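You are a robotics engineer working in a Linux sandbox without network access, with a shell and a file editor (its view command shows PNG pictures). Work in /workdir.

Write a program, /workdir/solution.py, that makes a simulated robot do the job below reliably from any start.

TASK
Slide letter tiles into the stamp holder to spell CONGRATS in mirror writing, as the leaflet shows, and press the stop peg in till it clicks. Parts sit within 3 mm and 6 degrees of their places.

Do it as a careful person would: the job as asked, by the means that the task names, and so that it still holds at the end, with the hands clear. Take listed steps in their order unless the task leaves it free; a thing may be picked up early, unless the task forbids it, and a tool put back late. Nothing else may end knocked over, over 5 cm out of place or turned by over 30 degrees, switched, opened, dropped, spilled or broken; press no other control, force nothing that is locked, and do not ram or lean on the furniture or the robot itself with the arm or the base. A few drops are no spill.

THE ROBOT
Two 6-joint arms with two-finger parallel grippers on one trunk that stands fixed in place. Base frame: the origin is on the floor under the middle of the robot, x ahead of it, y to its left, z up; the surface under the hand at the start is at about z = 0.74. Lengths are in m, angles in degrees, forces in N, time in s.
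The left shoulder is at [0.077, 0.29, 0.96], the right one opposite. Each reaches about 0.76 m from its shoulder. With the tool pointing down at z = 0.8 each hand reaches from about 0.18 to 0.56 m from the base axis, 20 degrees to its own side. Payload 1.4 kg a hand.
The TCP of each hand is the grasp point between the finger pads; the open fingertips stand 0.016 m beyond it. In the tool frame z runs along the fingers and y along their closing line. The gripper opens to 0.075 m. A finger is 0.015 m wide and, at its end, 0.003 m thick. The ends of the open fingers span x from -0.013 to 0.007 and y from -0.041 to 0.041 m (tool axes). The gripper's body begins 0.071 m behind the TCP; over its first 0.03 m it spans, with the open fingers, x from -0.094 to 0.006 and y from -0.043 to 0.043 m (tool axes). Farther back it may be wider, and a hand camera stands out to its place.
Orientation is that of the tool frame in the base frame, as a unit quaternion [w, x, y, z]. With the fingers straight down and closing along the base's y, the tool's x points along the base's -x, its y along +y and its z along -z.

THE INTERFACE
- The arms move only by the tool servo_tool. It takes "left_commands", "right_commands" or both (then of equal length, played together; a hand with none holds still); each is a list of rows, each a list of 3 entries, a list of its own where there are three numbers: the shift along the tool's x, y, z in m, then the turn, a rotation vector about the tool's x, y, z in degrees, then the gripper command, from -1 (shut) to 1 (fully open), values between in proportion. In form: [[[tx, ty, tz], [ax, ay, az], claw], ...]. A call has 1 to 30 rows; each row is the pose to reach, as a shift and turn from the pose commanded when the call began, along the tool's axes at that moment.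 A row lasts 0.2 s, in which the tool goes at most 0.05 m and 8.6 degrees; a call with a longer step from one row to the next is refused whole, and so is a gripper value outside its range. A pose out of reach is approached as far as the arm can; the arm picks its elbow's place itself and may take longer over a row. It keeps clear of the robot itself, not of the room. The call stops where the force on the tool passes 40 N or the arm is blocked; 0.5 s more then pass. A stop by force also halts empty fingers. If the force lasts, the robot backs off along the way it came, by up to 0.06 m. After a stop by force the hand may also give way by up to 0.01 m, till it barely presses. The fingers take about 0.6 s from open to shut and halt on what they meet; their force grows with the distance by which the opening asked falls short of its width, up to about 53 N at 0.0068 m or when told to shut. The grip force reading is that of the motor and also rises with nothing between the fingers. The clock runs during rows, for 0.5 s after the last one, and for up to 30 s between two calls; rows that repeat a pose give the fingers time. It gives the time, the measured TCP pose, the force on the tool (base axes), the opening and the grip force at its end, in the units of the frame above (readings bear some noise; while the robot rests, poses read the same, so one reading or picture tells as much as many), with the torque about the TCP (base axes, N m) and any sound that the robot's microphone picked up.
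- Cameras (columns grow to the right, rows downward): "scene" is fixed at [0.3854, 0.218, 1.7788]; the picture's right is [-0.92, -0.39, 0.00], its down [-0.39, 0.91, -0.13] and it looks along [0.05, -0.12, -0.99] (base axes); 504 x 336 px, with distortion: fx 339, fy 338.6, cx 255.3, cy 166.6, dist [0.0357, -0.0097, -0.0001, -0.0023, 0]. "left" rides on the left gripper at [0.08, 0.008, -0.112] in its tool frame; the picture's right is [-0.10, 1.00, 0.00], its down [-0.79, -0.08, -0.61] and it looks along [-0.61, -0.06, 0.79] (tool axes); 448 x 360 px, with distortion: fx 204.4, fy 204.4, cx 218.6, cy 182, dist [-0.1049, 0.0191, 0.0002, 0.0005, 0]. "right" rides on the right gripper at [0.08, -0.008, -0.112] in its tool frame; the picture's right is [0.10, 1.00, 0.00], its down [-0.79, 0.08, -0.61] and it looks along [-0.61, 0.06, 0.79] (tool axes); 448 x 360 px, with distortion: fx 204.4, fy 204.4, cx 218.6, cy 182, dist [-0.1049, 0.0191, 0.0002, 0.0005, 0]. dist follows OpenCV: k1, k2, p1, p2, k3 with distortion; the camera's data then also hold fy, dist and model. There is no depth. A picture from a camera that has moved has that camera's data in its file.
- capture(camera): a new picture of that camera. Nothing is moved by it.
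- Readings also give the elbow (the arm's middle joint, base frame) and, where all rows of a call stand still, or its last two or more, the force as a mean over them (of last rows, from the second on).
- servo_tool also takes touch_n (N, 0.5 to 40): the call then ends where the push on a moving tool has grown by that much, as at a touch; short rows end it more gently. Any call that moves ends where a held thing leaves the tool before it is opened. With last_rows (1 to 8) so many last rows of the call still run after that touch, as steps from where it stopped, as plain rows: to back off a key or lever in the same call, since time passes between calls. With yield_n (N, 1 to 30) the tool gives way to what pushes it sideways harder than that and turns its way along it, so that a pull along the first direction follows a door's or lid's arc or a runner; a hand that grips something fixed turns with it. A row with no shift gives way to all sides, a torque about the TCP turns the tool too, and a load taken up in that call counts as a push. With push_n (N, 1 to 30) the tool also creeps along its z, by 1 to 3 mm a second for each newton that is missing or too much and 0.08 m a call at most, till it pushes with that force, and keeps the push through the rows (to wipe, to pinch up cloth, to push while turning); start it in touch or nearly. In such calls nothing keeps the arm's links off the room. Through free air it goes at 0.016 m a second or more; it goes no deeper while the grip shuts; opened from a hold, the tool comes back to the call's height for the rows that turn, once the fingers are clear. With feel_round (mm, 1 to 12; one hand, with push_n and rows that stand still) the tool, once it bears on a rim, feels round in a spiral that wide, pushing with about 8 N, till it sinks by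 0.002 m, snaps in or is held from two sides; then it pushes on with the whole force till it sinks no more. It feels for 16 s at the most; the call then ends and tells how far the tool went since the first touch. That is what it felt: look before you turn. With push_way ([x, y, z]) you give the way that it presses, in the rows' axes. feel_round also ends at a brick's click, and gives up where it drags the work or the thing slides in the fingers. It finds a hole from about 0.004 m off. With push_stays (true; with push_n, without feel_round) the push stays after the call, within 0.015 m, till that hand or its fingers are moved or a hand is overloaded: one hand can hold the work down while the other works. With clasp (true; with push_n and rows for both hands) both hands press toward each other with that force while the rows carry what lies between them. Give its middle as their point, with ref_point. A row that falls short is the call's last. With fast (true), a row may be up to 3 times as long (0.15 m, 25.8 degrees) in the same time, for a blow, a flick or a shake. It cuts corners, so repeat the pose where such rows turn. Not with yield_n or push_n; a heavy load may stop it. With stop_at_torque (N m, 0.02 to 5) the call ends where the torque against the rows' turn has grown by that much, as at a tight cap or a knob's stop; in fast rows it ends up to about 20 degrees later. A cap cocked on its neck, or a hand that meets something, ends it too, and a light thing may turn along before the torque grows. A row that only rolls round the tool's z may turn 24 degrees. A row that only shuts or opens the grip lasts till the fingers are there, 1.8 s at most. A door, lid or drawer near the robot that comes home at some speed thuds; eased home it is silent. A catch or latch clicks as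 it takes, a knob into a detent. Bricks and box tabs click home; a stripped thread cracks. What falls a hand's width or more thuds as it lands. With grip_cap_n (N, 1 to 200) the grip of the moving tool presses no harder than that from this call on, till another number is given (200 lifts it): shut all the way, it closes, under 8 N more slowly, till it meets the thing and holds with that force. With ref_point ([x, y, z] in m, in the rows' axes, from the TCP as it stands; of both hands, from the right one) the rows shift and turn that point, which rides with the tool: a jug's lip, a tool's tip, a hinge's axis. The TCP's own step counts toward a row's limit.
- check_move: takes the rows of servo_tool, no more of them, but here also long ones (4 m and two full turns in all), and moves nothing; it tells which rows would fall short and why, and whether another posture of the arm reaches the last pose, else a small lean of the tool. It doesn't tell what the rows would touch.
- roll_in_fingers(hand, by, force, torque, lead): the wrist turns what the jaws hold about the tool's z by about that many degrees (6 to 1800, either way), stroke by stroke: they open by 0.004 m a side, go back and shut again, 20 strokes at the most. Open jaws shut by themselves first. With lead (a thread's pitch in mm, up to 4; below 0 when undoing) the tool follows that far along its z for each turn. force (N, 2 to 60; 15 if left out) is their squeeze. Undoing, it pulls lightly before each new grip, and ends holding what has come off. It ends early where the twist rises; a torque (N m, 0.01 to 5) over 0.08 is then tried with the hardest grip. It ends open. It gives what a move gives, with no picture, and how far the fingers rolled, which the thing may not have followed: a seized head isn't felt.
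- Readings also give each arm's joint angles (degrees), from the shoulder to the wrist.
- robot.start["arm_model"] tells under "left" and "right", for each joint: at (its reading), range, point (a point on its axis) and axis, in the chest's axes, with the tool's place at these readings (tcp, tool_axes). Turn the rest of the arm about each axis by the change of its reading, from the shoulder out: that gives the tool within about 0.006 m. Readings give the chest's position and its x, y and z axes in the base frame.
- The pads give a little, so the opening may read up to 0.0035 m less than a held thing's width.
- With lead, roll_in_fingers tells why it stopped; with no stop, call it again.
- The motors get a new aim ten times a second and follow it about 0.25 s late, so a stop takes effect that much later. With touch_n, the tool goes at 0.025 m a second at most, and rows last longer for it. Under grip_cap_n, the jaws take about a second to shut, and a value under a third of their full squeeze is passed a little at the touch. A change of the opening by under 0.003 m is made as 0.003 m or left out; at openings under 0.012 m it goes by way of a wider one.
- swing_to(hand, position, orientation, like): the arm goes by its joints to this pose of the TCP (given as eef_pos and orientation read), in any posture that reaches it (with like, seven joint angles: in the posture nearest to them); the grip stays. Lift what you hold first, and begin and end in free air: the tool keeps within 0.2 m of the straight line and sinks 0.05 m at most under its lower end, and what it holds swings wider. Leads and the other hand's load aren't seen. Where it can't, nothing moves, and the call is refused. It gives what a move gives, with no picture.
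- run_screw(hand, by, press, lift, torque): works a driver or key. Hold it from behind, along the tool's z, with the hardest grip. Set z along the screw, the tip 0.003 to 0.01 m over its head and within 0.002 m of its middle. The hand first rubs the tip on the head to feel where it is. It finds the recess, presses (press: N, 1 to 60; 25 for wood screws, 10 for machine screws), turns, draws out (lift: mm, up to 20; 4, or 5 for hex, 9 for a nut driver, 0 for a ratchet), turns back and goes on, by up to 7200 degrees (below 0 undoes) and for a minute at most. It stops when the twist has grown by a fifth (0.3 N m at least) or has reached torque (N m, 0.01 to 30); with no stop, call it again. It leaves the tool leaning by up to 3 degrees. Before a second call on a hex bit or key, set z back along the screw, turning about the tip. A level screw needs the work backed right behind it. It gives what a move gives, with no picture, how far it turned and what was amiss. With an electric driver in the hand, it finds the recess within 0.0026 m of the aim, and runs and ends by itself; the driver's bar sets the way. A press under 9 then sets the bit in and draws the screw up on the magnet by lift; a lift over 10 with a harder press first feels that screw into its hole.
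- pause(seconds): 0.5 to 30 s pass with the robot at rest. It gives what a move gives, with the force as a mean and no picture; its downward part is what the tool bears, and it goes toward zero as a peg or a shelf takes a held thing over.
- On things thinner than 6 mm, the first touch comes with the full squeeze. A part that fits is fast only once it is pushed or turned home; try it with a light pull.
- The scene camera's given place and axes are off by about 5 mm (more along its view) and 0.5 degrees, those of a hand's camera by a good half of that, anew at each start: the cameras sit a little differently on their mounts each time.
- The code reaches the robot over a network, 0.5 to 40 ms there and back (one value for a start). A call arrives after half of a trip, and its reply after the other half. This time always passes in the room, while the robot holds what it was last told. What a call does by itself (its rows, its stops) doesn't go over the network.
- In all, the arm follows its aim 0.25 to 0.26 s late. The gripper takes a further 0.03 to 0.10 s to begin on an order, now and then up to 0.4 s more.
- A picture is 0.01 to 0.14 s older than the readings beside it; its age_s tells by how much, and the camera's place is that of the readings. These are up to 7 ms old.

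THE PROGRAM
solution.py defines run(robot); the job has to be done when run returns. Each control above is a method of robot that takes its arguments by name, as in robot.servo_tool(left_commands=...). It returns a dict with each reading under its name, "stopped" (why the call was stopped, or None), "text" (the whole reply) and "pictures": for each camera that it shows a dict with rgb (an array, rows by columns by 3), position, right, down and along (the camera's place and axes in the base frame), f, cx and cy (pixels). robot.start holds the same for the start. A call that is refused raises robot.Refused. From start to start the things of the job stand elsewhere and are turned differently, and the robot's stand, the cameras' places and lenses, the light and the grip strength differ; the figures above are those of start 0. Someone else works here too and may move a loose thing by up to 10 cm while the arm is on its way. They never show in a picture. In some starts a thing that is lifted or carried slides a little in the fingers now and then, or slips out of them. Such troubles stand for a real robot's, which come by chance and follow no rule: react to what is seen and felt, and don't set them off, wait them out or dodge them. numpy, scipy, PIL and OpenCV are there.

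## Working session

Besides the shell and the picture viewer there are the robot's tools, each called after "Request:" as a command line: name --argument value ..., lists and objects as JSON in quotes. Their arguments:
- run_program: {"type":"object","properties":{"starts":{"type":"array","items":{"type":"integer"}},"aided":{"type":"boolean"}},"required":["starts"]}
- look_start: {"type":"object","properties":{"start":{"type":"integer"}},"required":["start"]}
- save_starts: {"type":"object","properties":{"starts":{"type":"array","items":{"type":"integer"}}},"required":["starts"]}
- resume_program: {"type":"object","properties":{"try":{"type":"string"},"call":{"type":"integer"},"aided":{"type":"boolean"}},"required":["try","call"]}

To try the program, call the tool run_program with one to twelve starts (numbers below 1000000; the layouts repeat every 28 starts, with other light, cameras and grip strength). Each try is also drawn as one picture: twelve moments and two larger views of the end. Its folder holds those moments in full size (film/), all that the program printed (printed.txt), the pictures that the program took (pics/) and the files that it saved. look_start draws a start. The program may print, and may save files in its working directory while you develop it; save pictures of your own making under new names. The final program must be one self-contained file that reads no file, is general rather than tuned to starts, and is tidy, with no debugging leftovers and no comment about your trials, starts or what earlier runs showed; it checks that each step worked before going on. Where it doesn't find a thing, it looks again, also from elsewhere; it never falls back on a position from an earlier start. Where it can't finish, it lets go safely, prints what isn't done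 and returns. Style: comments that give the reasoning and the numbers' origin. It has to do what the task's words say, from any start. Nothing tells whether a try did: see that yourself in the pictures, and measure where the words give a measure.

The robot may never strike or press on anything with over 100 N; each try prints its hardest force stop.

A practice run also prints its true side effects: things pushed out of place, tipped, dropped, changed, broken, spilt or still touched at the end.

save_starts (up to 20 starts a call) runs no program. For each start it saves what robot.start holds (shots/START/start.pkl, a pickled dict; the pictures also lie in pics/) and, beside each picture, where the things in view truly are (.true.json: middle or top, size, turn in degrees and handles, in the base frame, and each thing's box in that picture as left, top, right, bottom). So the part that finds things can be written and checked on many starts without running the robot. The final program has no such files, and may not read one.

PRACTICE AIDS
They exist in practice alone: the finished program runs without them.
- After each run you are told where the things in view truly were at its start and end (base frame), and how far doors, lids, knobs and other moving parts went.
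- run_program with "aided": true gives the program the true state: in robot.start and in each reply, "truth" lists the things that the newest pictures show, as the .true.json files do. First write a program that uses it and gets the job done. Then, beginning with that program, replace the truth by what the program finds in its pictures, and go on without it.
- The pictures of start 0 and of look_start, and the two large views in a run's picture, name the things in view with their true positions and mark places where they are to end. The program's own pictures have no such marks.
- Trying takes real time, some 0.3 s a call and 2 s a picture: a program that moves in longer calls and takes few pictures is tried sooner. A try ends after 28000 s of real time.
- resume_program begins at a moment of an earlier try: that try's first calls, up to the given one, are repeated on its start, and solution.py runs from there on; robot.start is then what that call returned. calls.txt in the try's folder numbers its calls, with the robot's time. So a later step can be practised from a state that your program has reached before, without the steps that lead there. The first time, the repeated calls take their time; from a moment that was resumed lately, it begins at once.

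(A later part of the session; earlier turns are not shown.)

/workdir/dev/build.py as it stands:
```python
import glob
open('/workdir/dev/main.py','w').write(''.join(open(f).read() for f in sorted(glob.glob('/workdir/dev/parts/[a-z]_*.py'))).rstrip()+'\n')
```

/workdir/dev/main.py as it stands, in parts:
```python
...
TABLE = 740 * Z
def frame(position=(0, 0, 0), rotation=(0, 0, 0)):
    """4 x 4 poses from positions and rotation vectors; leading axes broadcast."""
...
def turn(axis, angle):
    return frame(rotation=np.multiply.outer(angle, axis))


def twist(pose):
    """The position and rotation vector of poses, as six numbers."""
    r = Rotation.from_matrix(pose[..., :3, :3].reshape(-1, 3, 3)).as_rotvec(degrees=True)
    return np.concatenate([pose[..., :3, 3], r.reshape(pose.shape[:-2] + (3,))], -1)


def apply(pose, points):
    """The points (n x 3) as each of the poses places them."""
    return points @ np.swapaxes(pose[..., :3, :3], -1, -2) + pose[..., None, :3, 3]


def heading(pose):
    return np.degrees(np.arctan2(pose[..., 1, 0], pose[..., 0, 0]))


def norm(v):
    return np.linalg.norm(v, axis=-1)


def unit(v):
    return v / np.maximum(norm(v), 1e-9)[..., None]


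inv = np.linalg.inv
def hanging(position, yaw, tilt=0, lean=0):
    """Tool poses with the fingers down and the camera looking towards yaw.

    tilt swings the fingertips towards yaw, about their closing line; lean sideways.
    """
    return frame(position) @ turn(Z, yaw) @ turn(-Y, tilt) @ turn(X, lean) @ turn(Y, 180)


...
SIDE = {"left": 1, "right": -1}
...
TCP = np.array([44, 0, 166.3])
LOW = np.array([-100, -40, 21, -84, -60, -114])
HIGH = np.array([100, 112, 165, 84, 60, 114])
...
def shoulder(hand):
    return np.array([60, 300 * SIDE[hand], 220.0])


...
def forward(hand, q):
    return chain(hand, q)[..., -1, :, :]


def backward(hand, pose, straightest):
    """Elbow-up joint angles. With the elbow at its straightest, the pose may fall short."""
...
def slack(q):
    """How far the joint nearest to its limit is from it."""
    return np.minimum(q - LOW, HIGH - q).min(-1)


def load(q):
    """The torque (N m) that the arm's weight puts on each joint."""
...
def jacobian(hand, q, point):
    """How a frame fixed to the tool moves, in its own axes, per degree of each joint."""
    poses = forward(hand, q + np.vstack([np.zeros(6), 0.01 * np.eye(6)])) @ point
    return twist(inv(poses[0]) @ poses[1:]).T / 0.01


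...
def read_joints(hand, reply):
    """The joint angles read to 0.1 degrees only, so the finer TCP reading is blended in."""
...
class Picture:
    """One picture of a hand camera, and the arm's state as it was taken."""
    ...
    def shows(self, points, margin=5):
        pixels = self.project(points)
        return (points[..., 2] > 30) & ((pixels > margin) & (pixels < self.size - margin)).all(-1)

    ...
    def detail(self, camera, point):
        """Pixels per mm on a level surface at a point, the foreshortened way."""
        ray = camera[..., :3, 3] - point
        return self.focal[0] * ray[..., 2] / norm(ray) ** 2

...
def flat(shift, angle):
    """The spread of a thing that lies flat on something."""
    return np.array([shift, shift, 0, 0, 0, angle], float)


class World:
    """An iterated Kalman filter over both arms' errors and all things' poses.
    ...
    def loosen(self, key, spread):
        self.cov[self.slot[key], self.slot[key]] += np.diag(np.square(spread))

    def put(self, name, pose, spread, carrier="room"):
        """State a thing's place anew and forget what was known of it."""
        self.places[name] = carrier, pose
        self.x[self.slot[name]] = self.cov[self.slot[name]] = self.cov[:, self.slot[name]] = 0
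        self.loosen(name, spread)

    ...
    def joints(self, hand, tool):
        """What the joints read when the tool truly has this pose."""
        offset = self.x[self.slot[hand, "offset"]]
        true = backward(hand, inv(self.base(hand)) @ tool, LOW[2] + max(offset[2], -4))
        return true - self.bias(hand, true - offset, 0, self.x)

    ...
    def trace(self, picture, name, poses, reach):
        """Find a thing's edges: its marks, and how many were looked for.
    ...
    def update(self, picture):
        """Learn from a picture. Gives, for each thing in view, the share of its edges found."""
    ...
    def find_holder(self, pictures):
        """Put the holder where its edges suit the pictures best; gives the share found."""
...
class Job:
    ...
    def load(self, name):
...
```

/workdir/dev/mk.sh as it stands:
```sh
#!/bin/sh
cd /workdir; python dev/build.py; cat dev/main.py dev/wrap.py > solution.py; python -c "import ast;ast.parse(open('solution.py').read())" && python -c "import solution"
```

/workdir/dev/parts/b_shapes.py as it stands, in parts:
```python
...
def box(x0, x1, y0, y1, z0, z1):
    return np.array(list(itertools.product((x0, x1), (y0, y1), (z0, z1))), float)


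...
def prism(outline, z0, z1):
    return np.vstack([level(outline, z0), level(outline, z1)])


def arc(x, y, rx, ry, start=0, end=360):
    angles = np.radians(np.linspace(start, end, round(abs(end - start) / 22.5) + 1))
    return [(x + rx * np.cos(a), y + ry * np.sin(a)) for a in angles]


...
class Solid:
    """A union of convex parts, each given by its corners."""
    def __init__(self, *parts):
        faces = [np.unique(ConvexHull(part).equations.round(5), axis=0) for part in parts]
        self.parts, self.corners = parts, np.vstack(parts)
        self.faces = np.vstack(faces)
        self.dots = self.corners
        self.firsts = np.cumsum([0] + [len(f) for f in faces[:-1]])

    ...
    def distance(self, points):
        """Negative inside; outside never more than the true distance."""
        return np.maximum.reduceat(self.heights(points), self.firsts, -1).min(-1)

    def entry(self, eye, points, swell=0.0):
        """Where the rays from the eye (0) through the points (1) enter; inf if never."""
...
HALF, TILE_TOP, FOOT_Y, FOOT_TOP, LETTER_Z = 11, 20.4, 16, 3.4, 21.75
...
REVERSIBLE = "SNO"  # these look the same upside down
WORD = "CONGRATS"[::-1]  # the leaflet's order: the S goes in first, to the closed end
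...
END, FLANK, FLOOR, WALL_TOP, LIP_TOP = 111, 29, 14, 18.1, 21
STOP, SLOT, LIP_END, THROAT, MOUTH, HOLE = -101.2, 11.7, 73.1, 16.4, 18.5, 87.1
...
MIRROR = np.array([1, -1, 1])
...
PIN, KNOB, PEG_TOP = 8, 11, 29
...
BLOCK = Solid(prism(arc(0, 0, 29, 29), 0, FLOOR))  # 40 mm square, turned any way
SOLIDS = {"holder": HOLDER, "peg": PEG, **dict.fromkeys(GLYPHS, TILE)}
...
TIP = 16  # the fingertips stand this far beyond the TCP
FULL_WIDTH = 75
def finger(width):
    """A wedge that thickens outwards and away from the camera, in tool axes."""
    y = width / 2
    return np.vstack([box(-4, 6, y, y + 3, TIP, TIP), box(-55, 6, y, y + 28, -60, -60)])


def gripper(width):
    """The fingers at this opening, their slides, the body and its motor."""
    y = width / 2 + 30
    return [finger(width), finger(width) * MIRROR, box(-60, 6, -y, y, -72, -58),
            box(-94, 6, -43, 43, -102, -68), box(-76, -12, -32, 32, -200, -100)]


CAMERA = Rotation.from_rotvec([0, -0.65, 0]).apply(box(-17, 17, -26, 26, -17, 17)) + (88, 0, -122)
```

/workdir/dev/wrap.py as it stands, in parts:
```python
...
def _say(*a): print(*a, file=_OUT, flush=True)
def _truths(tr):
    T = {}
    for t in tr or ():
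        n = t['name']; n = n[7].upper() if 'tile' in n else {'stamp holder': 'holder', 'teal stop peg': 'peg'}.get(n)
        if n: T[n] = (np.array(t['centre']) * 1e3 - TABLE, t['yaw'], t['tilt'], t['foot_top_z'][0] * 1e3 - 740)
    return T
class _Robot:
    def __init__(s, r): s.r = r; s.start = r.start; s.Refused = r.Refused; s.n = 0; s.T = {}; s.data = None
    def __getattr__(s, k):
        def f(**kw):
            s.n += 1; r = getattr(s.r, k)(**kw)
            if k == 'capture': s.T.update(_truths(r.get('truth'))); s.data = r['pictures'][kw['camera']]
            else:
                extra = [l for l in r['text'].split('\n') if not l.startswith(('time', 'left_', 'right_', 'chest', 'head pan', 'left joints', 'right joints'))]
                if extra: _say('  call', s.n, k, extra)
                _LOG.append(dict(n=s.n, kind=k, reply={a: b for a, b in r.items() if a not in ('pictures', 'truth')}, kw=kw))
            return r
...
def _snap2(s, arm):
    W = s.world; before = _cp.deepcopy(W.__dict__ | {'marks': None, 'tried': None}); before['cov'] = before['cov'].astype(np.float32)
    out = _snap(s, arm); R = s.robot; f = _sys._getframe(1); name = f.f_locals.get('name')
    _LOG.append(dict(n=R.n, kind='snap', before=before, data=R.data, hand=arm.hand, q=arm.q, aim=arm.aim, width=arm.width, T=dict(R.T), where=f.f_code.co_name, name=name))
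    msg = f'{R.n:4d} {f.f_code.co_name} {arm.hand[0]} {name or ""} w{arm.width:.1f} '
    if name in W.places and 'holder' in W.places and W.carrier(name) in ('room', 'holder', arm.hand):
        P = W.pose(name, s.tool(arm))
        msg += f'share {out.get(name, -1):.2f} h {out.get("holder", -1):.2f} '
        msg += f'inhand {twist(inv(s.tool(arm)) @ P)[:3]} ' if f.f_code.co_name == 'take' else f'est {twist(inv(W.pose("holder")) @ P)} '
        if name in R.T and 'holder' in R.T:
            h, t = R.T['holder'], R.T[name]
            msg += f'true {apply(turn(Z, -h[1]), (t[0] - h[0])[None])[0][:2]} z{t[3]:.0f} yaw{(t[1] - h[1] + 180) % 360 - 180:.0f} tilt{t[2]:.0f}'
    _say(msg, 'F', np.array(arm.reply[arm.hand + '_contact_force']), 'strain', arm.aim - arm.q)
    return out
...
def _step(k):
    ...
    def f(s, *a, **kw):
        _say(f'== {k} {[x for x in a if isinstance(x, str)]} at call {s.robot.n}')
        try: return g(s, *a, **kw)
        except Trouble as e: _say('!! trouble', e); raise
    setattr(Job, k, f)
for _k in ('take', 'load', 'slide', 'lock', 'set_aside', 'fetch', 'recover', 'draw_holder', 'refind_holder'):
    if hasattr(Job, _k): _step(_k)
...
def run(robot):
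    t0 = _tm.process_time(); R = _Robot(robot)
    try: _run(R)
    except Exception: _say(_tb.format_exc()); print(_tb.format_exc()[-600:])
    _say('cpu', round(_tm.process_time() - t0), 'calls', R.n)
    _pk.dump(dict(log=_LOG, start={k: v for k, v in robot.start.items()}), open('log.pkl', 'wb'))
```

```bash
cd /workdir; cat > dev/parts/e_plan.py <<'EOF'
# ------------------------------------------------------------------------- planning

NARROW, WIDE = 38, 54  # openings: 8 or 16 mm to spare on either side of a tile or the knob
SET_X, LET_GO_X = 110, 88  # a tile is set down at the bay's wide mouth and drawn in from there
PLACES = {name: STOP + HALF + 2 * HALF * i for i, name in enumerate(WORD)}
MIDDLE = np.array([400, 0, 0])  # both arms reach this easily
# The plate that the arms stand on, their feet, and the box round a hand that the robot
# keeps clear of these; all as check_move shows them.
TRUNK = Solid(box(-200, 160, -480, 480, 100, 142),
              *(prism(arc(60, y, 60, 60), 100, 300) for y in (-300, 300)))
GUARD = np.vstack([box(-94, 6, -72, 72, -140, -120), box(-94, 6, -72, 72, -90, -70), CAMERA])


def raised(pose, height):
    return frame(np.multiply.outer(height, Z)) @ pose


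def combinations(*ranges):
    return np.array(list(itertools.product(*ranges)), float).T


def fingertips(yaw, tilt, lean, height):
    """Tool poses with the shut fingertips over the origin, their lowest corner at this height."""
    poses = hanging((0, 0, 0), yaw, tilt, lean) @ frame((-1, 0, -TIP))
    return raised(poses, height - apply(poses, np.vstack(gripper(0)[:2]))[..., 2].min(-1))


def grips(name):
    """Tool poses, in a thing's frame, that hold it; and a cost, least when nearly upright.

    The fingertips stay 8.5 mm above its underside, 4 mm clear of the bay's walls.
    """
    yaw, tilt = combinations(range(0, 360, 15 if name == "peg" else 90), range(-30, 51, 5))
    poses = hanging((0, 0, 0), yaw, tilt) @ frame((0, 0, 6 - TIP))
    lowest = apply(poses, finger(0))[..., 2].min(-1)
    return raised(poses, 8.5 + PIN * (name == "peg") - lowest), ((tilt - 5) / 35) ** 2


def pushers():
    """Poses of the shut fingers against a tile's rear face, in its frame; and a cost.

    Side by side they push it squarely. Their tips ride just above the holder's lips.
    """
    yaw, tilt, lean = combinations(range(0, 360, 15), range(-30, 46, 15), range(-30, 31, 15))
    poses = fingertips(yaw, tilt, lean, 8)
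    ribs = np.linspace(finger(0)[:8], finger(0)[8:], 77).reshape(-1, 3)
    x, y, z = np.moveaxis(apply(poses, np.vstack([ribs, ribs * MIRROR])), -1, 0)
    x[z > TILE_TOP] = np.inf
    front = x < x.min(1, keepdims=True) + 1
    poses[:, 0, 3] += HALF - x.min(1)
    poses[:, 1, 3] -= (y * front).sum(1) / front.sum(1)
    return poses, 2 * np.sin(np.radians(yaw)) ** 2 + ((tilt - 5) / 45) ** 2 + (lean / 30) ** 2


class Trouble(Exception):
    """A step cannot be done, or did not go as planned."""


class Planner:
    """Chooses poses of a hand, by reach and by clearance from what the world holds."""

    def __init__(self, world):
        self.world, self.vacated, self.block = world, [], None
        self.random, self.doubt = np.random.default_rng(0), 0

    def resting(self):
        """The poses of the things that no hand holds."""
        world = self.world
        return {name: world.pose(name) for name in world.places if world.carrier(name) not in SIDE}

    def obstacles(self, skip):
        things = self.resting()
        if self.world.carrier("peg") == "room":
            self.block = frame((*things["peg"][:2, 3], 0))
        solids = [(SOLIDS[name], pose) for name, pose in things.items() if name not in skip]
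        return solids + [(BLOCK, self.block)] * (self.block is not None)

    def room_at(self, spots, skip):
        """How far spots on the table are from all things."""
        return np.min([solid.distance(apply(inv(pose), spots * (1, 1, 0) + 2 * Z))
                       for solid, pose in self.obstacles(skip)], 0)

    def ground(self):
        """Points of the table where things of the job stand or stood."""
        points = [apply(pose, SOLIDS[name].corners if name == "holder" else np.zeros((1, 3)))
                  for name, pose in self.resting().items()]
        return np.vstack(self.vacated + points)[:, :2]

    def beyond(self, points, robot=True):
        """How far points lie outside the area that these, and the robot's front, span."""
        front = [(60, 300), (60, -300), (400, 130), (400, -130)] * robot
        fence = ConvexHull([*self.ground(), *front]).equations
        return (points[..., :2] @ fence[:, :2].T + fence[:, 2]).max(-1)

    def clearance(self, tools, width, held=None, skip=()):
        """The least gap between the hand, with what it holds, and anything else."""
        parts = [*gripper(width), CAMERA]
        if held:
            parts.append(apply(self.world.local(held), SOLIDS[held].corners))
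        hand = Solid(*parts)
        points = apply(tools, hand.corners)
        # Outside that area stand the walls and the leaflet, which leans back by 20 degrees.
        gap = np.minimum(points[..., 2], 40 + 0.36 * points[..., 2] - self.beyond(points)).min(-1)
        gap = np.minimum(gap, TRUNK.distance(apply(tools, GUARD)).min(-1))
        for solid, pose in self.obstacles(skip):
            local = inv(pose) @ tools
            near = norm(local[:, :2, 3]) < 300
            if near.any():
                gaps = hand.distance(apply(inv(local[near]), solid.corners)), solid.distance(apply(local[near], hand.corners))
                gap[near] = np.minimum(gap[near], np.hstack(gaps).min(-1))
        return gap

    def strain(self, hand, tools):
        """How near to its limits the arm is at each pose; inf out of reach."""
        q = self.world.joints(hand, tools)
        short = norm(self.world.tool(hand, q)[..., :3, 3] - tools[..., :3, 3])
        return np.where((slack(q) > 2) & (short < 1), 3 * np.exp(-np.abs(slack(q)) / 12), np.inf)

    def cost(self, hand, tools, width, skip):
        cost = self.strain(hand, tools)
        reached = np.isfinite(cost)
        if reached.any():
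            gap = self.clearance(tools[reached], width, skip=skip)
            cost[reached] += np.where(gap > 2, 3 * np.exp(-np.abs(gap) / 4), np.inf)
        return cost

    def choose(self, costs):
        """The hand and index of the least cost, or None. After failures, chance has a say."""
        costs = {hand: cost + self.doubt * self.random.random(cost.shape) for hand, cost in costs.items()}
        hand = min(costs, key=lambda hand: costs[hand].min())
        return (hand, costs[hand].argmin()) if np.isfinite(costs[hand].min()) else None

    def line(self, hand, q, tool, step):
        """Joint angles that take the TCP straight to a pose; the joints share the turn evenly."""
        world = self.world
        start, end = world.tool(hand, q)[:3, 3], world.joints(hand, tool)
        n = int(max(norm(tool[:3, 3] - start) / step, np.abs(end - q).max() / 6)) + 1
        poses = world.tool(hand, np.linspace(q, end, n + 1)[1:])
        poses[:, :3, 3] = np.linspace(start, tool[:3, 3], n + 1)[1:]
        return np.clip(world.joints(hand, poses), LOW, HIGH)

    def route(self, hand, q, tool, width, held):
        """The lowest way up, across and down to a pose that keeps 14 mm clear, or else the best."""
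        start, routes = self.world.tool(hand, q), []
        for height, inwards in itertools.product((0, 70, 95, 130, 180), (0, 0.5)):
            up, over = (raised(pose, max(0, height - pose[2, 3])) for pose in (start, tool))
            half = self.world.tool(hand, (self.world.joints(hand, up) + self.world.joints(hand, over)) / 2)
            half[:3, 3] = (up + over)[:3, 3] / 2
            half[:2, 3] += inwards * (MIDDLE - half[:3, 3])[:2]
            legs = [q[None]]
            for pose in (up, half, over, tool):
                legs.append(self.line(hand, legs[-1][-1], pose, 20))
            gap = self.clearance(self.world.tool(hand, np.vstack([legs[1][-1], *legs[2:4]])), width, held).min()
            routes.append((gap - height / 100 - inwards, np.vstack(legs[1:])))
            if gap > 14:
                break
        return max(routes, key=lambda route: route[0])[1]

    def seats(self, name):
        """Where a thing goes into the holder, in the holder's frame, each way round that will do."""
        if name == "peg":
            return frame((HOLE, 0, FLOOR - PIN), np.outer(range(0, 360, 30), Z))
        return frame((SET_X, 0, FLOOR), np.outer((0, 180) if name in REVERSIBLE else (0,), Z))

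    def seating(self, hand, name, holds):
        """The cost of seating a thing, each way round (rows), with each of these grips."""
        holder, poses = self.world.pose("holder"), self.seats(name)[:, None] @ holds
        inwards = frame((LET_GO_X + 8 - SET_X) * X * (name != "peg"))
        return np.maximum(self.strain(hand, holder @ poses), self.cost(hand, holder @ inwards @ poses, NARROW, [name]))

    def grip(self, name):
        """The hand and grip to take a thing with, best one that can seat it too; or None."""
        holds, own = grips(name)
        detour = np.inf if name == "peg" else 6  # the peg cannot be stood down on the way
        choice = self.choose({hand: own + self.cost(hand, self.world.pose(name) @ holds, NARROW, [name])
                              + np.minimum(self.seating(hand, name, holds).min(0), detour) for hand in SIDE})
        return choice and (choice[0], holds[choice[1]])

    def stopover(self, hand, name):
        """Where to stand a held tile down so that the next grip can seat it."""
        holds, own = grips(name)
        x, y, yaw = self.random.uniform((200, -350, 0), (620, 350, 360), (6000, 3)).T
        poses = frame(np.transpose([x, y, 0 * x]), np.outer(yaw, Z))
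        poses = poses[(self.room_at(poses[:, :3, 3], [name]) > 36) & (self.beyond(poses[:, :3, 3], False) < 0)][:250]
        cost = self.cost(hand, poses @ inv(self.world.local(name)), NARROW, [name])
        later = {other: own + self.seating(other, name, holds).min(0) for other in SIDE}
        rough = cost + np.min([(later[other] + self.strain(other, poses[:, None] @ holds)).min(1) for other in SIDE], 0)
        best = np.argsort(rough)[:20]
        cost = cost[best] + np.min([(later[other] + self.cost(other, poses[best, None] @ holds, NARROW, [name])).min(1)
                                    for other in SIDE], 0)
        if np.isinf(cost).all():
            raise Trouble(f"no place was found to take {name} from anew")
        return poses[best[cost.argmin()]]

    def drag(self, name):
        """The hand, its pose on a tile's top, and a free way to drag it towards the middle."""
        place = self.world.pose(name)[:3, 3]
        angle, length = combinations(range(-75, 76, 15), (25, 45, 70, 95))
        ways = turn(Z, angle)[:, :3, :3] @ unit(MIDDLE - place) * length[:, None]
        room = self.room_at(place + np.linspace(ways / 4, ways, 7), [name])
        free = (room.min(0) > 23) & (self.beyond(place + ways, False) < 5)
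        way = ways[np.argmin(norm(place + ways - MIDDLE) + 3 * np.maximum(36 - room[-1], 0) + 1000 * ~free)]
        yaw, tilt, lean = combinations(range(0, 360, 15), range(-30, 61, 10), range(-50, 51, 10))
        # Pressed a little behind its middle, it slides and does not tip.
        tools = frame(place - 4 * unit(way)) @ fingertips(yaw, tilt, lean, LETTER_Z)
        choice = self.choose({hand: (tilt**2 + lean**2) / 50**2
                              + np.max([self.cost(hand, frame(t * way) @ tools, 0, [name]) for t in (0, 0.5, 1)], 0)
                              for hand in SIDE})
        if not choice or not free.any():
            raise Trouble(f"{name} is out of reach")
        return choice[0], tools[choice[1]], way

    def push(self, name):
        """The hand and pusher that slide a tile from where it is to its place."""
        poses, own = pushers()
        ends = [self.world.pose("holder") @ frame((x, 0, FLOOR)) @ poses
                for x in (self.world.local(name)[0, 3] + 12, PLACES[name] - 4)]
        choice = self.choose({hand: own + np.max([self.cost(hand, end, 0, [name, "holder"]) for end in ends], 0)
                              for hand in SIDE})
        if not choice:
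            raise Trouble(f"no hand can push {name} home")
        return choice[0], poses[choice[1]]

    def sight(self, picture, tools, spots):
        """The chance that a tile at each spot would be read from each of these tool poses."""
        lens = self.world.lens(picture.hand)
        cameras, local = tools @ lens, apply(inv(tools), spots)
        chance = np.clip((picture.detail(cameras[:, None], spots) - 0.25) / 0.25, 0, 0.9)
        chance *= picture.shows(apply(inv(lens), local), 25)
        chance[chance > 0] *= picture.gripper.entry(lens[:3, 3], local[chance > 0], 10) > 1
        return chance

    def view(self, picture, spots, weights):
        """The safe pose, of many drawn by chance, that shows most of these spots; and its worth."""
        hand = picture.hand
        x, y, z, yaw, tilt, lean = self.random.uniform((200, -400, 70, -110, -25, -25), (700, 400, 160, 110, 35, 25), (2000, 6)).T
        yaw += np.degrees(np.arctan2(y - shoulder(hand)[1], x))
        tools = hanging(np.transpose([x, y, z]), yaw, tilt, lean)
        tools = tools[(self.strain(hand, tools) < 1.5) & (self.beyond(tools[:, :3, 3]) < 20)]
        worth = np.concatenate([self.sight(picture, some, spots) @ weights for some in np.array_split(tools, 20)])
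        best = np.argsort(-worth)[:100]
        worth = np.where(self.clearance(tools[best], WIDE) > 15, worth[best], -1)
        return worth.max(), hand, tools[best[worth.argmax()]]


EOF
cat > dev/parts/f_arm.py <<'EOF'
# --------------------------------------------------------------------------- motion

STIFFNESS = np.array([1.4, 1.4, 1.4, 0.5, 0.175, 0.175])  # N m per degree of command


class Arm:
    """Drives one arm by its joints, making up for their friction."""

    def __init__(self, robot, hand):
        self.robot, self.hand = robot, hand
        self.note(robot.start)
        self.aim, self.opening, self.parked = self.q, FULL_WIDTH, False

    def note(self, reply):
        self.reply, self.q = reply, read_joints(self.hand, reply)
        self.width = 1000 * reply[self.hand + "_grip_width"]

    def swing(self, q):
        """Go to these joint angles. Unlike rows, this does not build on the last command."""
        tool, s = forward(self.hand, q), -SIDE[self.hand]
        self.note(self.robot.swing_to(
            hand=self.hand, position=((tool[:3, 3] + TABLE) / 1000).tolist(),
            orientation=np.roll(Rotation.from_matrix(tool[:3, :3]).as_quat(), 1).tolist(),
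            like=np.array([s * q[0], q[1], 0, q[2], q[3], s * q[4] + 90, s * q[5]]).tolist()))
        self.aim = q

    def send(self, aims):
        """Command these joint angles, a row each, or more where a step is too long for one."""
        rows = [self.aim]
        for aim in np.clip(aims, LOW - 3, HIGH + 3):
            step = twist(inv(forward(self.hand, rows[-1])) @ forward(self.hand, aim))
            count = int(max(norm(step[:3]) / 40, norm(step[3:]) / 7.5)) + 1
            rows.extend(np.linspace(rows[-1], aim, count + 1)[1:])
        claw, self.heard = 2 * self.opening / FULL_WIDTH - 1, ""
        for first in range(1, len(rows), 30):
            some = np.array(rows[first:first + 30])
            steps = twist(inv(forward(self.hand, self.aim)) @ forward(self.hand, some))
            commands = [[(step[:3] / 1000).tolist(), step[3:].tolist(), claw] for step in steps]
            self.note(self.robot.servo_tool(**{self.hand + "_commands": commands}))
            self.aim, self.parked = some[-1], False
            self.heard += str(self.reply.get("heard", ""))
            if self.reply["stopped"]:
                self.aim = self.q
                raise Trouble(self.reply["stopped"])
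            if "out of reach" in self.reply["text"]:
                raise Trouble(f"the {self.hand} arm fell short")

    def lead(self, q, way):
        """How far ahead a joint's command must be as it moves this way (-1 to 1).

        The shoulder's friction grows with its load; it and the elbow also sag a little.
        """
        lag = np.array([0.36, 0.41, 0.95, 0.8, 0.75, 0.82]) + 0.11 * load(q) * (0, 1, 0, 0, 0, 0)
        return way * lag - (0, 0.25, 0.15, 0, 0, 0)

    def follow(self, path):
        """Move through these joint angles and come to rest."""
        way = np.clip(np.diff(path, axis=0, prepend=self.q[None]) / 0.03, -1, 1)
        aims = path + self.lead(path, way)
        self.send(np.vstack([aims, aims[-1]]))

    def grip(self, opening):
        self.opening = opening
        self.send([self.aim] * 2)


EOF
cat > dev/parts/g_job.py <<'EOF'
# -------------------------------------------------------------------------- the job

# Views for the left hand (x, y, z, yaw, tilt, lean); the right one's mirror them. They keep
# high and near the robot, and turn the wrist every way, which brings out the arm's errors.
SURVEY = [(270, 190, 160, 0, -5, 0), (330, 170, 130, 70, 5, -15), (400, 130, 125, -5, 18, 0),
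          (400, 60, 115, 60, 0, -22), (410, -10, 115, -115, 0, 22), (310, 80, 110, -30, -20, 0),
          (290, -30, 150, -75, 5, 5), (400, -50, 150, -30, 15, -15)]
SUBSETS = [list(some) for n in range(1, 5) for some in itertools.combinations(range(6), n)]
LEAST_STEP = np.array([0.15, 0.45, 0.45, 0.45, 0.45, 0.45])  # of a joint that breaks loose
SEEN = 0.55  # of a thing's edges; where it truly is, 0.7 or more are found


class Job:
    def __init__(self, robot):
        self.robot, self.world = robot, World(robot.start)
        self.plan = Planner(self.world)
        self.arms = {hand: Arm(robot, hand) for hand in SIDE}
        self.pictures, self.lost, self.done = [], {}, set()

    # ---- moving

    def tool(self, arm):
        return self.world.tool(arm.hand, arm.q, arm.aim)

    def held(self, arm):
        return next((name for name in self.world.places if self.world.carrier(name) == arm.hand), None)

    def glide(self, arm, tool, step=10):
        arm.follow(self.plan.line(arm.hand, arm.q, tool, step))

    def rise(self, arm, height=28):
        self.glide(arm, raised(self.tool(arm), height))

    def travel(self, arm, tool):
        arm.follow(self.plan.route(arm.hand, arm.q, tool, max(arm.width, arm.opening), self.held(arm)))

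    def park(self, arm):
        """Fold an arm up over its own foot, out of the other's way."""
        if not arm.parked:
            q = np.array([20.0 * SIDE[arm.hand], -15, 85, 80, 0, 0])
            if self.world.places:
                self.travel(arm, self.world.tool(arm.hand, q))
            arm.swing(q)
            arm.parked = True

    def use(self, hand):
        self.park(self.arms["left" if hand == "right" else "right"])
        return self.arms[hand]

    def settle(self, arm, goal, point, tolerance):
        """Nudge a frame that rides on the tool to the goal; tells whether it was there already.

        The joints stick and slip, so only those few are moved that help the most.
        """
        extra = np.zeros(6)
        for nudges in range(8):
            miss = twist(inv(self.tool(arm) @ point) @ goal) / tolerance
            if np.abs(miss).max() < 1:
                break
            moves = jacobian(arm.hand, arm.q, point) / np.reshape(tolerance, (6, 1))
            steps = np.zeros((len(SUBSETS), 6))
            for step, some in zip(steps, SUBSETS):
                best = np.linalg.lstsq(moves[:, some], miss, rcond=None)[0]
                step[some] = np.sign(best) * np.maximum(np.abs(best), LEAST_STEP[some])
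            scatter = (steps != 0) @ (LEAST_STEP / 3 * norm(moves.T)) ** 2
            step = steps[np.argmin(norm(miss - steps @ moves.T) ** 2 + scatter)]
            before, way = arm.q, np.sign(step)
            arm.send([np.where(way, arm.q + step + arm.lead(arm.q, way) + way * extra, arm.aim)] * 2)
            extra = np.where(np.abs(arm.q - before) < 0.08, extra + 0.2 * np.abs(way), 0)
        return nudges == 0

    def press(self, arm, point, force):
        """Bear on something with a force (N, in the room's axes) at a frame on the tool.

        Each joint is commanded ahead by its share of the load, so nothing pushes sideways.
        """
        moves = (self.tool(arm) @ point)[:3, :3] @ jacobian(arm.hand, arm.q, point)[:3]
        ahead = np.degrees(force @ moves / 1000) / STIFFNESS
        aim = arm.q + ahead + arm.lead(arm.q, np.clip(ahead, -1, 1))
        arm.send([*np.linspace(arm.aim, aim, 4)[1:], aim])

    # ---- looking

    def snap(self, arm):
        data = self.robot.capture(camera=arm.hand)["pictures"][arm.hand]
        self.pictures.append(Picture(data, arm.hand, arm.q, arm.aim, arm.width))
        return self.world.update(self.pictures[-1])

    def confirm(self, arm, *names):
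        """Take a picture. A thing that is not where it should be is lost from now on."""
        shares = self.snap(arm)
        for name in names:
            if shares.get(name, 1) < SEEN:
                if name != "holder" and self.world.carrier(name) != arm.hand:
                    self.lose(name, self.world.pose(name))
                raise Trouble(f"{name} is not where it should be")

    def lose(self, name, pose):
        self.plan.vacated.append(pose[:3, 3])
        self.lost[name] = len(self.pictures), pose[None, :2, 3]
        del self.world.places[name]

    def survey(self):
        for arm in self.arms.values():
            self.park(arm)
        for hand, s in SIDE.items():
            arm = self.use(hand)
            arm.opening = 0
            for x, y, z, yaw, tilt, lean in SURVEY:
                q = backward(hand, hanging((x, s * y, z), s * yaw, tilt, s * lean), LOW[2])
                arm.follow(np.linspace(arm.q, q, int(np.abs(q - arm.q).max() / 5) + 3)[1:])
                self.snap(arm)
        self.world.find_holder(self.pictures)
        for picture in self.pictures:
            self.world.update(picture)

    def search(self, name):
        """Look, view by view, at what has not been seen well since the thing went missing."""
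        world, plan = self.world, self.plan
        since, around = self.lost.get(name, (0, plan.ground()))
        spots = combinations(range(135, 790, 30), range(-495, 500, 30), [10]).T
        weights = np.exp(-norm(spots[:, None, :2] - around).min(1) / 100)
        for _ in range(10):
            for p in self.pictures[since:]:
                weights *= 1 - plan.sight(p, world.tool(p.hand, p.q, p.aim)[None], spots)[0]
            since = len(self.pictures)
            last = {picture.hand: picture for picture in self.pictures}
            _, hand, tool = max((plan.view(p, spots, weights) for p in last.values()), key=lambda view: view[0])
            arm = self.use(hand)
            self.travel(arm, tool)
            self.snap(arm)
            if world.carrier(name):
                return
        self.lost[name] = since, plan.ground()
        raise Trouble(f"{name} was not found")

    # ---- handling

    def take(self, name):
        """Pick a thing up; a tile that no grip can reach is dragged nearer instead."""
        world, plan = self.world, self.plan
        choice = plan.grip(name)
        if not choice:
            return self.drag(name)
        arm, hold = self.use(choice[0]), choice[1]
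        tool = world.pose(name) @ hold
        arm.opening = WIDE if plan.clearance(tool[None], WIDE + 8, skip=[name])[0] > 3 else NARROW
        self.travel(arm, raised(tool, 30))
        self.confirm(arm, name)
        if norm((world.pose(name) @ hold - tool)[:3, 3]) > 15 or np.isinf(plan.cost(arm.hand, (world.pose(name) @ hold)[None], NARROW - 6, [name])[0]):
            return None  # something has moved: plan anew
        self.settle(arm, raised(world.pose(name), 30), inv(hold), (3, 3, 8, 3, 3, 4))
        self.glide(arm, world.pose(name) @ hold, 5)
        for _ in range(3):
            self.confirm(arm, name)
            if self.settle(arm, world.pose(name), inv(hold), (2, 2, 1.5, 2, 2, 3)):
                break
        arm.grip(0)
        pose = world.pose(name)
        if not 17 < arm.width < 26:
            self.lose(name, pose)
            raise Trouble(f"the fingers missed {name}")
        plan.vacated.append(pose[:3, 3])
        # The jaws centre it and square it up, about all but their closing line.
        local = inv(self.tool(arm)) @ pose
        local[1, 3] = 0
        square = np.round(local[1, :3]) if name != "peg" else unit(local[1, :3] * (1, 1, 0))
        local = local @ frame(rotation=np.degrees(np.cross(local[1, :3], square)))
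        world.put(name, local, [*(1.2 - 0.7 * np.abs(square)), *(0.5 + 1.5 * np.abs(square))], arm.hand)
        self.rise(arm)
        self.confirm(arm, name)

    def drag(self, name):
        world = self.world
        hand, tool, way = self.plan.drag(name)
        arm, hold = self.use(hand), inv(world.pose(name)) @ tool
        arm.opening = WIDE
        self.travel(arm, raised(tool, 35))
        self.confirm(arm, name)
        if norm((world.pose(name) @ hold - tool)[:3, 3]) > 15:
            return
        arm.opening, tool = 0, world.pose(name) @ hold
        self.glide(arm, raised(tool, 8), 5)
        self.settle(arm, raised(world.pose(name), 8), inv(hold), (2, 2, 3, 3, 3, 3))
        self.glide(arm, raised(tool, -8), 4)
        self.glide(arm, frame(way) @ raised(tool, -8), 6)
        self.rise(arm, 40)
        self.lose(name, frame(way) @ world.pose(name))
        arm.grip(WIDE)
        self.snap(arm)

    def stand_down(self, arm, name):
        """Put a held tile on the table, turned so that another grip can seat it."""
        world = self.world
        pose = self.plan.stopover(arm.hand, name)
        self.travel(arm, raised(pose, 25) @ inv(world.local(name)))
        self.confirm(arm, name)
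        if self.plan.room_at(pose[None, :3, 3], [name])[0] < 26:
            return
        self.glide(arm, raised(pose, -3) @ inv(world.local(name)), 5)
        pose = world.pose(name, self.tool(arm))
        arm.grip(NARROW)
        world.put(name, frame((*pose[:2, 3], 0), heading(pose) * Z), flat(2, 2))
        self.rise(arm)
        self.confirm(arm, name)

    def seat(self, name):
        """Bring a held thing over its seat and put it in."""
        world, arm = self.world, self.arms[self.world.carrier(name)]
        costs = self.plan.seating(arm.hand, name, inv(world.local(name))[None])
        if np.isinf(costs).all():
            return self.stand_down(arm, name)
        seat = self.plan.seats(name)[costs.argmin()]

        def goal(z, x=0):
            return world.pose("holder") @ frame((x, 0, z)) @ seat

        def tool(z, x=0):
            return goal(z, x) @ inv(world.local(name))

        # It is lined up 4 mm above the bay's walls, or the hole's rim.
        above, tolerance = (12, (0.8, 0.8, 2, 1.5, 1.5, 10)) if name == "peg" else (8, (3, 0.8, 2, 1.5, 1.5, 1.5))
        self.travel(arm, tool(above + 22))
        self.confirm(arm, name, "holder")
        self.glide(arm, tool(above), 6)
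        for _ in range(4):
            self.confirm(arm, name, "holder")
            if self.settle(arm, goal(above), world.local(name), tolerance):
                break
        if name == "peg":
            self.glide(arm, tool(PIN - 5), 3)
            self.lock(arm)
        else:
            self.glide(arm, tool(-2), 4)
            self.glide(arm, tool(-2, LET_GO_X - SET_X), 6)
            self.let_go(arm, name, seat)

    def felt(self, arm, name):
        """Look at a held thing that has touched the holder; gives its place there."""
        self.world.loosen(name, (0.5, 0.3, 0.5, 1, 1, 1))
        self.world.loosen("holder", flat(0.3, 0.2))
        self.confirm(arm, name, "holder")
        return (inv(self.world.pose("holder")) @ self.world.pose(name, self.tool(arm)))[:3, 3]

    def let_go(self, arm, name, seat):
        x, y, z = self.felt(arm, name)
        if z > WALL_TOP or x > END - 4 or abs(y) > 3.5:
            raise Trouble(f"{name} did not go in between the bay's walls")
        arm.grip(NARROW)
        self.world.put(name, frame((x - SET_X) * X) @ seat, (1.5, 0.7, 0, 0, 0, 2), "holder")
        self.rise(arm)
        self.confirm(arm, name)

    def lock(self, arm, name="peg"):
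        """Press the peg, which stands on its hole, ever harder till it clicks."""
        world = self.world
        x, y, _ = self.felt(arm, name)
        if np.hypot(x - HOLE, y) > 1.8:
            raise Trouble("the peg missed its hole")
        for force in range(6, 39, 3):
            self.press(arm, world.local(name), -force * Z)
            if arm.heard:
                break
        clicked = arm.heard
        self.press(arm, world.local(name), 0 * Z)
        self.felt(arm, name)
        arm.grip(NARROW)
        world.put(name, frame((HOLE, 0, FLOOR - PIN)), (0.2, 0.2, 3, 0, 0, 0), "holder")
        self.rise(arm)
        self.confirm(arm, name)
        if clicked:
            self.done.add(name)

    def slide(self, name):
        """Push a tile along the slot, up against the stop or the tile before it."""
        world = self.world
        hand, pusher = self.plan.push(name)
        arm = self.use(hand)

        def tool(x, z=0):
            return world.pose("holder") @ frame((x, 0, FLOOR + z)) @ pusher

        arm.opening = WIDE
        self.travel(arm, tool(world.local(name)[0, 3] + 12, 30))
        self.confirm(arm, name, "holder")
        arm.grip(0)
        self.glide(arm, tool(world.local(name)[0, 3] + 12), 6)
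        # The soft arm turns 8 mm too far into a few newtons.
        self.glide(arm, tool(PLACES[name] - 8))
        reached = (inv(world.pose("holder")) @ self.tool(arm) @ inv(pusher))[0, 3]
        self.glide(arm, tool(reached + 6), 6)
        self.rise(arm, 35)
        arm.grip(WIDE)
        turned = 180 * round(heading(world.local(name)) / 180)
        world.put(name, frame((max(reached, PLACES[name]), 0, FLOOR), turned * Z), (3, 0.3, 0, 0, 0, 1), "holder")
        world.loosen("holder", flat(1, 0.5))
        self.confirm(arm, name, "holder")
        if world.local(name)[0, 3] > PLACES[name] + 1.5:
            raise Trouble(f"{name} stopped short of its place")
        self.done.add(name)

    def recover(self):
        """Lift the working hand clear, and find out whether it still holds its thing."""
        for arm in self.arms.values():
            if not arm.parked:
                name = self.held(arm)
                if name and arm.width < 15:
                    self.lose(name, self.world.pose(name, self.tool(arm)))
                if not self.held(arm):
                    arm.grip(max(arm.opening, NARROW * (arm.width > 5)))
                self.rise(arm, np.clip(85 - self.tool(arm)[2, 3], 0, 45))
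                arm.swing(arm.q)
                if name and self.held(arm):
                    self.world.loosen(name, (3, 3, 3, 5, 5, 5))
                self.snap(arm)

    def finish(self, name):
        """Do whatever a thing needs next, till it is in its place."""
        self.plan.doubt = 0
        for _ in range(20):
            carrier = self.world.carrier(name)
            step = {None: self.search, "room": self.take, "holder": self.slide}.get(carrier, self.seat)
            try:
                step(name)
            except Trouble as trouble:
                print(trouble)
                self.plan.doubt += 0.5
                if self.plan.doubt > 2:
                    return False
                self.recover()
            if name in self.done:
                return True
        return False

    def run(self):
        self.survey()
        for name in [*WORD, "peg"]:
            if not self.finish(name):
                print("not done:", name)
                break
        for arm in self.arms.values():
            self.park(arm)


def run(robot):
    Job(robot).run()
EOF
python - <<'EOF'
p='/workdir/dev/parts/b_shapes.py'; s=open(p).read()
s=s.replace("        self.dots = self.corners\n","").replace("self.parts, self.corners = parts, np.vstack(parts)","self.corners = np.vstack(parts)")
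open(p,'w').write(s)
p='/workdir/dev/wrap.py'; s=open(p).read()
s=s.replace("f = _sys._getframe(1); name","f = _sys._getframe(1)\n    while f.f_code.co_name in ('confirm', 'felt'): f = f.f_back\n    name")
s=s.replace("('take', 'load', 'slide', 'lock', 'set_aside', 'fetch', 'recover', 'draw_holder', 'refind_holder')","('take', 'seat', 'slide', 'stand_down', 'drag', 'recover', 'search', 'draw_holder', 'refind_holder')")
s=s.replace("""'teal stop peg': 'peg'}.get(n)""","""'teal stop peg': 'peg'}.get(n, n)""")
s=s.replace("_say('!! trouble', e); raise","_say('!! trouble', e) if not getattr(e, 'said', 0) else 0; e.said = 1; raise")
s=s.replace("""    _say('cpu'""","""    _say('end', {n: (R.T[n][0] - t[0]).round().tolist() for n, t in R.T0.items() if n not in (*WORD, 'peg') and norm(R.T[n][0] - t[0]) > 2})
    _say('cpu'""")
s=s.replace("s.T = {}; s.data","s.T = {}; s.T0 = {}; s.data").replace("s.T.update(_truths(r.get('truth')));","s.T.update(_truths(r.get('truth'))); s.T0 = {**s.T, **s.T0};")
open(p,'w').write(s)
EOF
dev/mk.sh; rm -f trace.txt; cat > dev/sm.sh <<'EOF'
#!/bin/sh
# summary of runs
for r in /workdir/runs/$1*; do echo "#### $r $(grep '^==' $r/trace.txt | sed "s/== //; s/ at call.*//; s/[][']//g" | awk '{printf "%s%s ", substr($1,1,2), $2}')"; grep -v '^==' $r/trace.txt | grep -E '^!!|^  call|Error|^cpu|^end|Refused' | cut -c1-200; done
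EOF
chmod +x dev/sm.sh
```

```text
(no output)
```

Request:
run_program --starts '[9,12,22,16]' --aided true

```text
start 9: the program ran to its end; ended at 215 s after 148 calls; force stops 0; side effects: none; picture: runs/017_start9/film.png
truly, at the start (base frame, m): stamp holder middle [0.438, -0.023, 0.751], turned -139.0 degrees; letter s tile middle [0.585, -0.002, 0.752], turned -122.0 degrees; letter t tile middle [0.308, -0.009, 0.752], turned 112.0 degrees; letter a tile middle [0.62, -0.05, 0.752], turned -20.0 degrees; letter r tile middle [0.388, 0.077, 0.752], turned 64.0 degrees; letter g tile middle [0.463, 0.158, 0.752], turned -164.0 degrees; letter n tile middle [0.658, 0.034, 0.752], turned 167.0 degrees; letter o tile middle [0.349, 0.042, 0.752], turned -176.0 degrees; letter c tile middle [0.547, -0.129, 0.752], turned -139.0 degrees; teal stop peg middle [0.258, -0.185, 0.761], turned 116.0 degrees; letter y tile middle [0.368, -0.205, 0.752], turned -119.0 degrees; peg block middle [0.258, -0.185, 0.747], turned -154.0 degrees; letter e tile middle [0.552, 0.078, 0.752], turned -144.0 degrees; stamp leaflet middle [0.674, -0.252, 0.873], turned -136.0 degrees; red velvet bar middle [0.152, -0.4, 0.753], turned -126.0 degrees
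truly, at the end (base frame, m): stamp holder middle [0.438, -0.023, 0.751], turned -139.0 degrees; letter s tile middle [0.505, 0.037, 0.766], turned -139.0 degrees; letter t tile middle [0.308, -0.009, 0.752], turned 112.0 degrees; letter a tile middle [0.62, -0.05, 0.752], turned -20.0 degrees; letter r tile middle [0.388, 0.077, 0.752], turned 64.0 degrees; letter g tile middle [0.463, 0.158, 0.752], turned -164.0 degrees; letter n tile middle [0.658, 0.034, 0.752], turned 167.0 degrees; letter o tile middle [0.349, 0.042, 0.752], turned -176.0 degrees; letter c tile middle [0.547, -0.129, 0.752], turned -139.0 degrees; teal stop peg middle [0.258, -0.185, 0.761], turned 116.0 degrees; red velvet bar middle [0.152, -0.4, 0.753], turned -126.0 degrees; letter y tile middle [0.368, -0.205, 0.752], turned -119.0 degrees; peg block middle [0.258, -0.185, 0.747], turned -154.0 degrees
S did not go in between the bay's walls
S did not go in between the bay's walls
S did not go in between the bay's walls
S is not where it should be
S is out of reach
not done: S

start 12: the program ran to its end; ended at 308 s after 161 calls; force stops 0; side effects: stamp s is still touched; picture: runs/017_start12/film.png
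truly, at the start (base frame, m): stamp holder middle [0.328, 0.013, 0.751], turned -148.0 degrees; letter s tile middle [0.572, -0.009, 0.752], turned -150.0 degrees; letter t tile middle [0.37, -0.079, 0.752], turned 179.0 degrees; letter a tile middle [0.206, -0.076, 0.752], turned 8.0 degrees; letter r tile middle [0.469, -0.235, 0.752], turned 68.0 degrees; letter g tile middle [0.49, -0.084, 0.752], turned 104.0 degrees; letter n tile middle [0.44, -0.141, 0.752], turned -129.0 degrees; letter o tile middle [0.524, -0.202, 0.752], turned 51.0 degrees; letter c tile middle [0.447, 0.176, 0.752], turned 38.0 degrees; teal stop peg middle [0.188, -0.203, 0.761], turned 169.0 degrees; letter y tile middle [0.332, -0.24, 0.752], turned -119.0 degrees; peg block middle [0.188, -0.203, 0.747], turned -101.0 degrees; letter e tile middle [0.516, 0.042, 0.752], turned -144.0 degrees; stamp leaflet middle [0.637, -0.297, 0.873], turned -132.0 degrees
truly, at the end (base frame, m): stamp holder middle [0.328, 0.013, 0.751], turned -148.0 degrees; letter s tile middle [0.289, 0.381, 1.11], turned -162.0 degrees; letter t tile middle [0.37, -0.079, 0.752], turned 179.0 degrees; letter a tile middle [0.206, -0.076, 0.752], turned 8.0 degrees; letter r tile middle [0.469, -0.235, 0.752], turned 68.0 degrees; letter g tile middle [0.49, -0.084, 0.752], turned 104.0 degrees; letter n tile middle [0.44, -0.141, 0.752], turned -129.0 degrees; letter o tile middle [0.524, -0.202, 0.752], turned 51.0 degrees; letter c tile middle [0.447, 0.176, 0.752], turned 38.0 degrees; teal stop peg middle [0.188, -0.203, 0.761], turned 169.0 degrees; letter y tile middle [0.332, -0.24, 0.752], turned -119.0 degrees; red velvet bar middle [0.117, -0.435, 0.753], turned -126.0 degrees; peg block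 middle [0.188, -0.203, 0.747], turned -101.0 degrees; lemon bar middle [0.053, -0.371, 0.753], turned -139.0 degrees
S is not where it should be
S is not where it should be
S is not where it should be
S is not where it should be
S is not where it should be
not done: S

start 22: the program ran to its end; ended at 311 s after 179 calls; force stops 0; side effects: stamp s is still touched; picture: runs/017_start22/film.png
truly, at the start (base frame, m): stamp holder middle [0.516, 0.223, 0.751], turned 46.0 degrees; letter s tile middle [0.603, -0.083, 0.752], turned -122.0 degrees; letter t tile middle [0.415, 0.084, 0.752], turned 143.0 degrees; letter a tile middle [0.251, -0.296, 0.752], turned 177.0 degrees; letter r tile middle [0.447, -0.2, 0.752], turned 76.0 degrees; letter g tile middle [0.411, -0.041, 0.752], turned 161.0 degrees; letter n tile middle [0.547, 0.01, 0.752], turned -126.0 degrees; letter o tile middle [0.445, 0.025, 0.752], turned 74.0 degrees; letter c tile middle [0.29, -0.092, 0.752], turned -86.0 degrees; teal stop peg middle [0.247, -0.175, 0.761], turned 148.0 degrees; peg block middle [0.247, -0.175, 0.747], turned -122.0 degrees; letter y tile middle [0.368, -0.205, 0.752], turned -119.0 degrees; letter e tile middle [0.552, 0.078, 0.752], turned -144.0 degrees
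truly, at the end (base frame, m): stamp holder middle [0.516, 0.223, 0.751], turned 46.0 degrees; letter s tile middle [0.291, 0.383, 1.105], turned 18.0 degrees; letter t tile middle [0.415, 0.084, 0.752], turned 143.0 degrees; letter r tile middle [0.447, -0.2, 0.752], turned 76.0 degrees; letter g tile middle [0.411, -0.041, 0.752], turned 161.0 degrees; letter n tile middle [0.547, 0.01, 0.752], turned -126.0 degrees; letter o tile middle [0.445, 0.025, 0.752], turned 74.0 degrees; letter c tile middle [0.29, -0.092, 0.752], turned -86.0 degrees; letter y tile middle [0.368, -0.205, 0.752], turned -119.0 degrees
S is not where it should be
S is not where it should be
S is not where it should be
S did not go in between the bay's walls
stopped in row 5 (left hand): the arm was blocked; the commanded pose is now the measured one
not done: S

start 16: the program ran to its end; ended at 290 s after 170 calls; force stops 0; side effects: none; picture: runs/017_start16/film.png
truly, at the start (base frame, m): stamp holder middle [0.522, 0.008, 0.751], turned -127.0 degrees; letter s tile middle [0.739, 0.113, 0.752], turned -151.0 degrees; letter t tile middle [0.445, 0.125, 0.752], turned 148.0 degrees; letter a tile middle [0.535, -0.123, 0.752], turned 36.0 degrees; letter r tile middle [0.488, 0.089, 0.752], turned -5.0 degrees; letter g tile middle [0.702, 0.206, 0.752], turned 110.0 degrees; letter n tile middle [0.515, 0.152, 0.752], turned 0.0 degrees; letter o tile middle [0.571, -0.082, 0.752], turned 166.0 degrees; letter c tile middle [0.314, -0.046, 0.752], turned 102.0 degrees; teal stop peg middle [0.371, -0.097, 0.761], turned 109.0 degrees; peg block middle [0.371, -0.097, 0.747], turned -161.0 degrees; letter y tile middle [0.474, -0.17, 0.752],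 turned -119.0 degrees; lemon bar middle [0.194, -0.301, 0.753], turned -139.0 degrees; red velvet bar middle [0.258, -0.364, 0.753], turned -126.0 degrees; letter e tile middle [0.658, 0.113, 0.752], turned -144.0 degrees; blondie middle [0.191, -0.424, 0.753], turned -143.0 degrees
truly, at the end (base frame, m): stamp holder middle [0.522, 0.008, 0.751], turned -127.0 degrees; letter s tile middle [0.577, 0.079, 0.766], turned 53.0 degrees; letter t tile middle [0.464, -0.069, 0.766], turned -128.0 degrees; letter a tile middle [0.535, -0.123, 0.752], turned 36.0 degrees; letter r tile middle [0.488, 0.089, 0.752], turned -5.0 degrees; letter g tile middle [0.702, 0.206, 0.752], turned 110.0 degrees; letter n tile middle [0.515, 0.152, 0.752], turned 0.0 degrees; letter o tile middle [0.571, -0.082, 0.752], turned 166.0 degrees; letter c tile middle [0.314, -0.046, 0.752], turned 102.0 degrees; teal stop peg middle [0.371, -0.097, 0.761], turned 109.0 degrees; red velvet bar middle [0.258, -0.364, 0.753], turned -126.0 degrees; blondie middle [0.191, -0.424, 0.753], turned -143.0 degrees; lemon bar middle [0.194, -0.301, 0.753], turned -139.0 degrees; brownie middle [0.127, -0.361, 0.753], turned -130.0 degrees
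S stopped short of its place
T is not where it should be
T is out of reach
T is out of reach
T is out of reach
T is out of reach
not done: T
```

```bash
cd /workdir; dev/sm.sh 017
```

```text
#### /workdir/runs/017_start12 taS re seS taS re seS taS taS re seS taS re seS taS seS 
!! trouble S is not where it should be
!! trouble S is not where it should be
!! trouble S is not where it should be
!! trouble S is not where it should be
!! trouble S is not where it should be
end {}
cpu 17 calls 161
#### /workdir/runs/017_start16 seS taS drS taS seS stS taS seS slS re slS taT seT slT re seT taT drT re taT drT re taT drT re taT drT 
!! trouble S stopped short of its place
!! trouble T is not where it should be
!! trouble T is out of reach
!! trouble T is out of reach
!! trouble T is out of reach
!! trouble T is out of reach
end {}
cpu 24 calls 170
#### /workdir/runs/017_start22 taS re seS taS re seS taS re seS taS seS stS taS seS stS taS seS re seS 
!! trouble S is not where it should be
!! trouble S is not where it should be
!! trouble S is not where it should be
  call 139 servo_tool ['the left forearm leant on something, up to 6 N']
  call 141 servo_tool ['the left forearm leant on something, up to 4 N']
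  call 142 servo_tool ['the left forearm leant on something, up to 5 N']
  call 143 servo_tool ['the left forearm leant on something, up to 5 N']
  call 145 servo_tool ['the left forearm leant on something, up to 7 N']
  call 152 servo_tool ['the left forearm leant on something, up to 6 N']
  call 154 servo_tool ['the left forearm leant on something, up to 7 N']
  call 155 servo_tool ['the left forearm leant on something, up to 6 N']
  call 159 servo_tool ['the left forearm leant on something, up to 6 N']
  call 160 servo_tool ['the left forearm leant on something, up to 7 N']
  call 161 servo_tool ['the left forearm leant on something, up to 7 N']
  call 171 servo_tool ['the left forearm leant on something, up to 13 N']
  call 172 servo_tool ['the left forearm leant on something, up to 12 N']
!! trouble S did not go in between the bay's walls
  call 177 servo_tool ['the left forearm leant on something, up to 28 N', 'stops so far: 1', 'stopped in row 5 (left hand): the arm was blocked; the commanded pose is now the measured one']
!! trouble stopped in row 5 (left hand): the arm was blocked; the commanded pose is now the measured one
  call 178 servo_tool ['stops so far: 1']
  call 179 swing_to ['stops so far: 1']
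end {}
cpu 16 calls 179
#### /workdir/runs/017_start9 taS seS re seS re seS re seS slS re seS taS drS 
!! trouble S did not go in between the bay's walls
!! trouble S did not go in between the bay's walls
!! trouble S did not go in between the bay's walls
!! trouble S is not where it should be
!! trouble S is out of reach
end {}
cpu 17 calls 148
```

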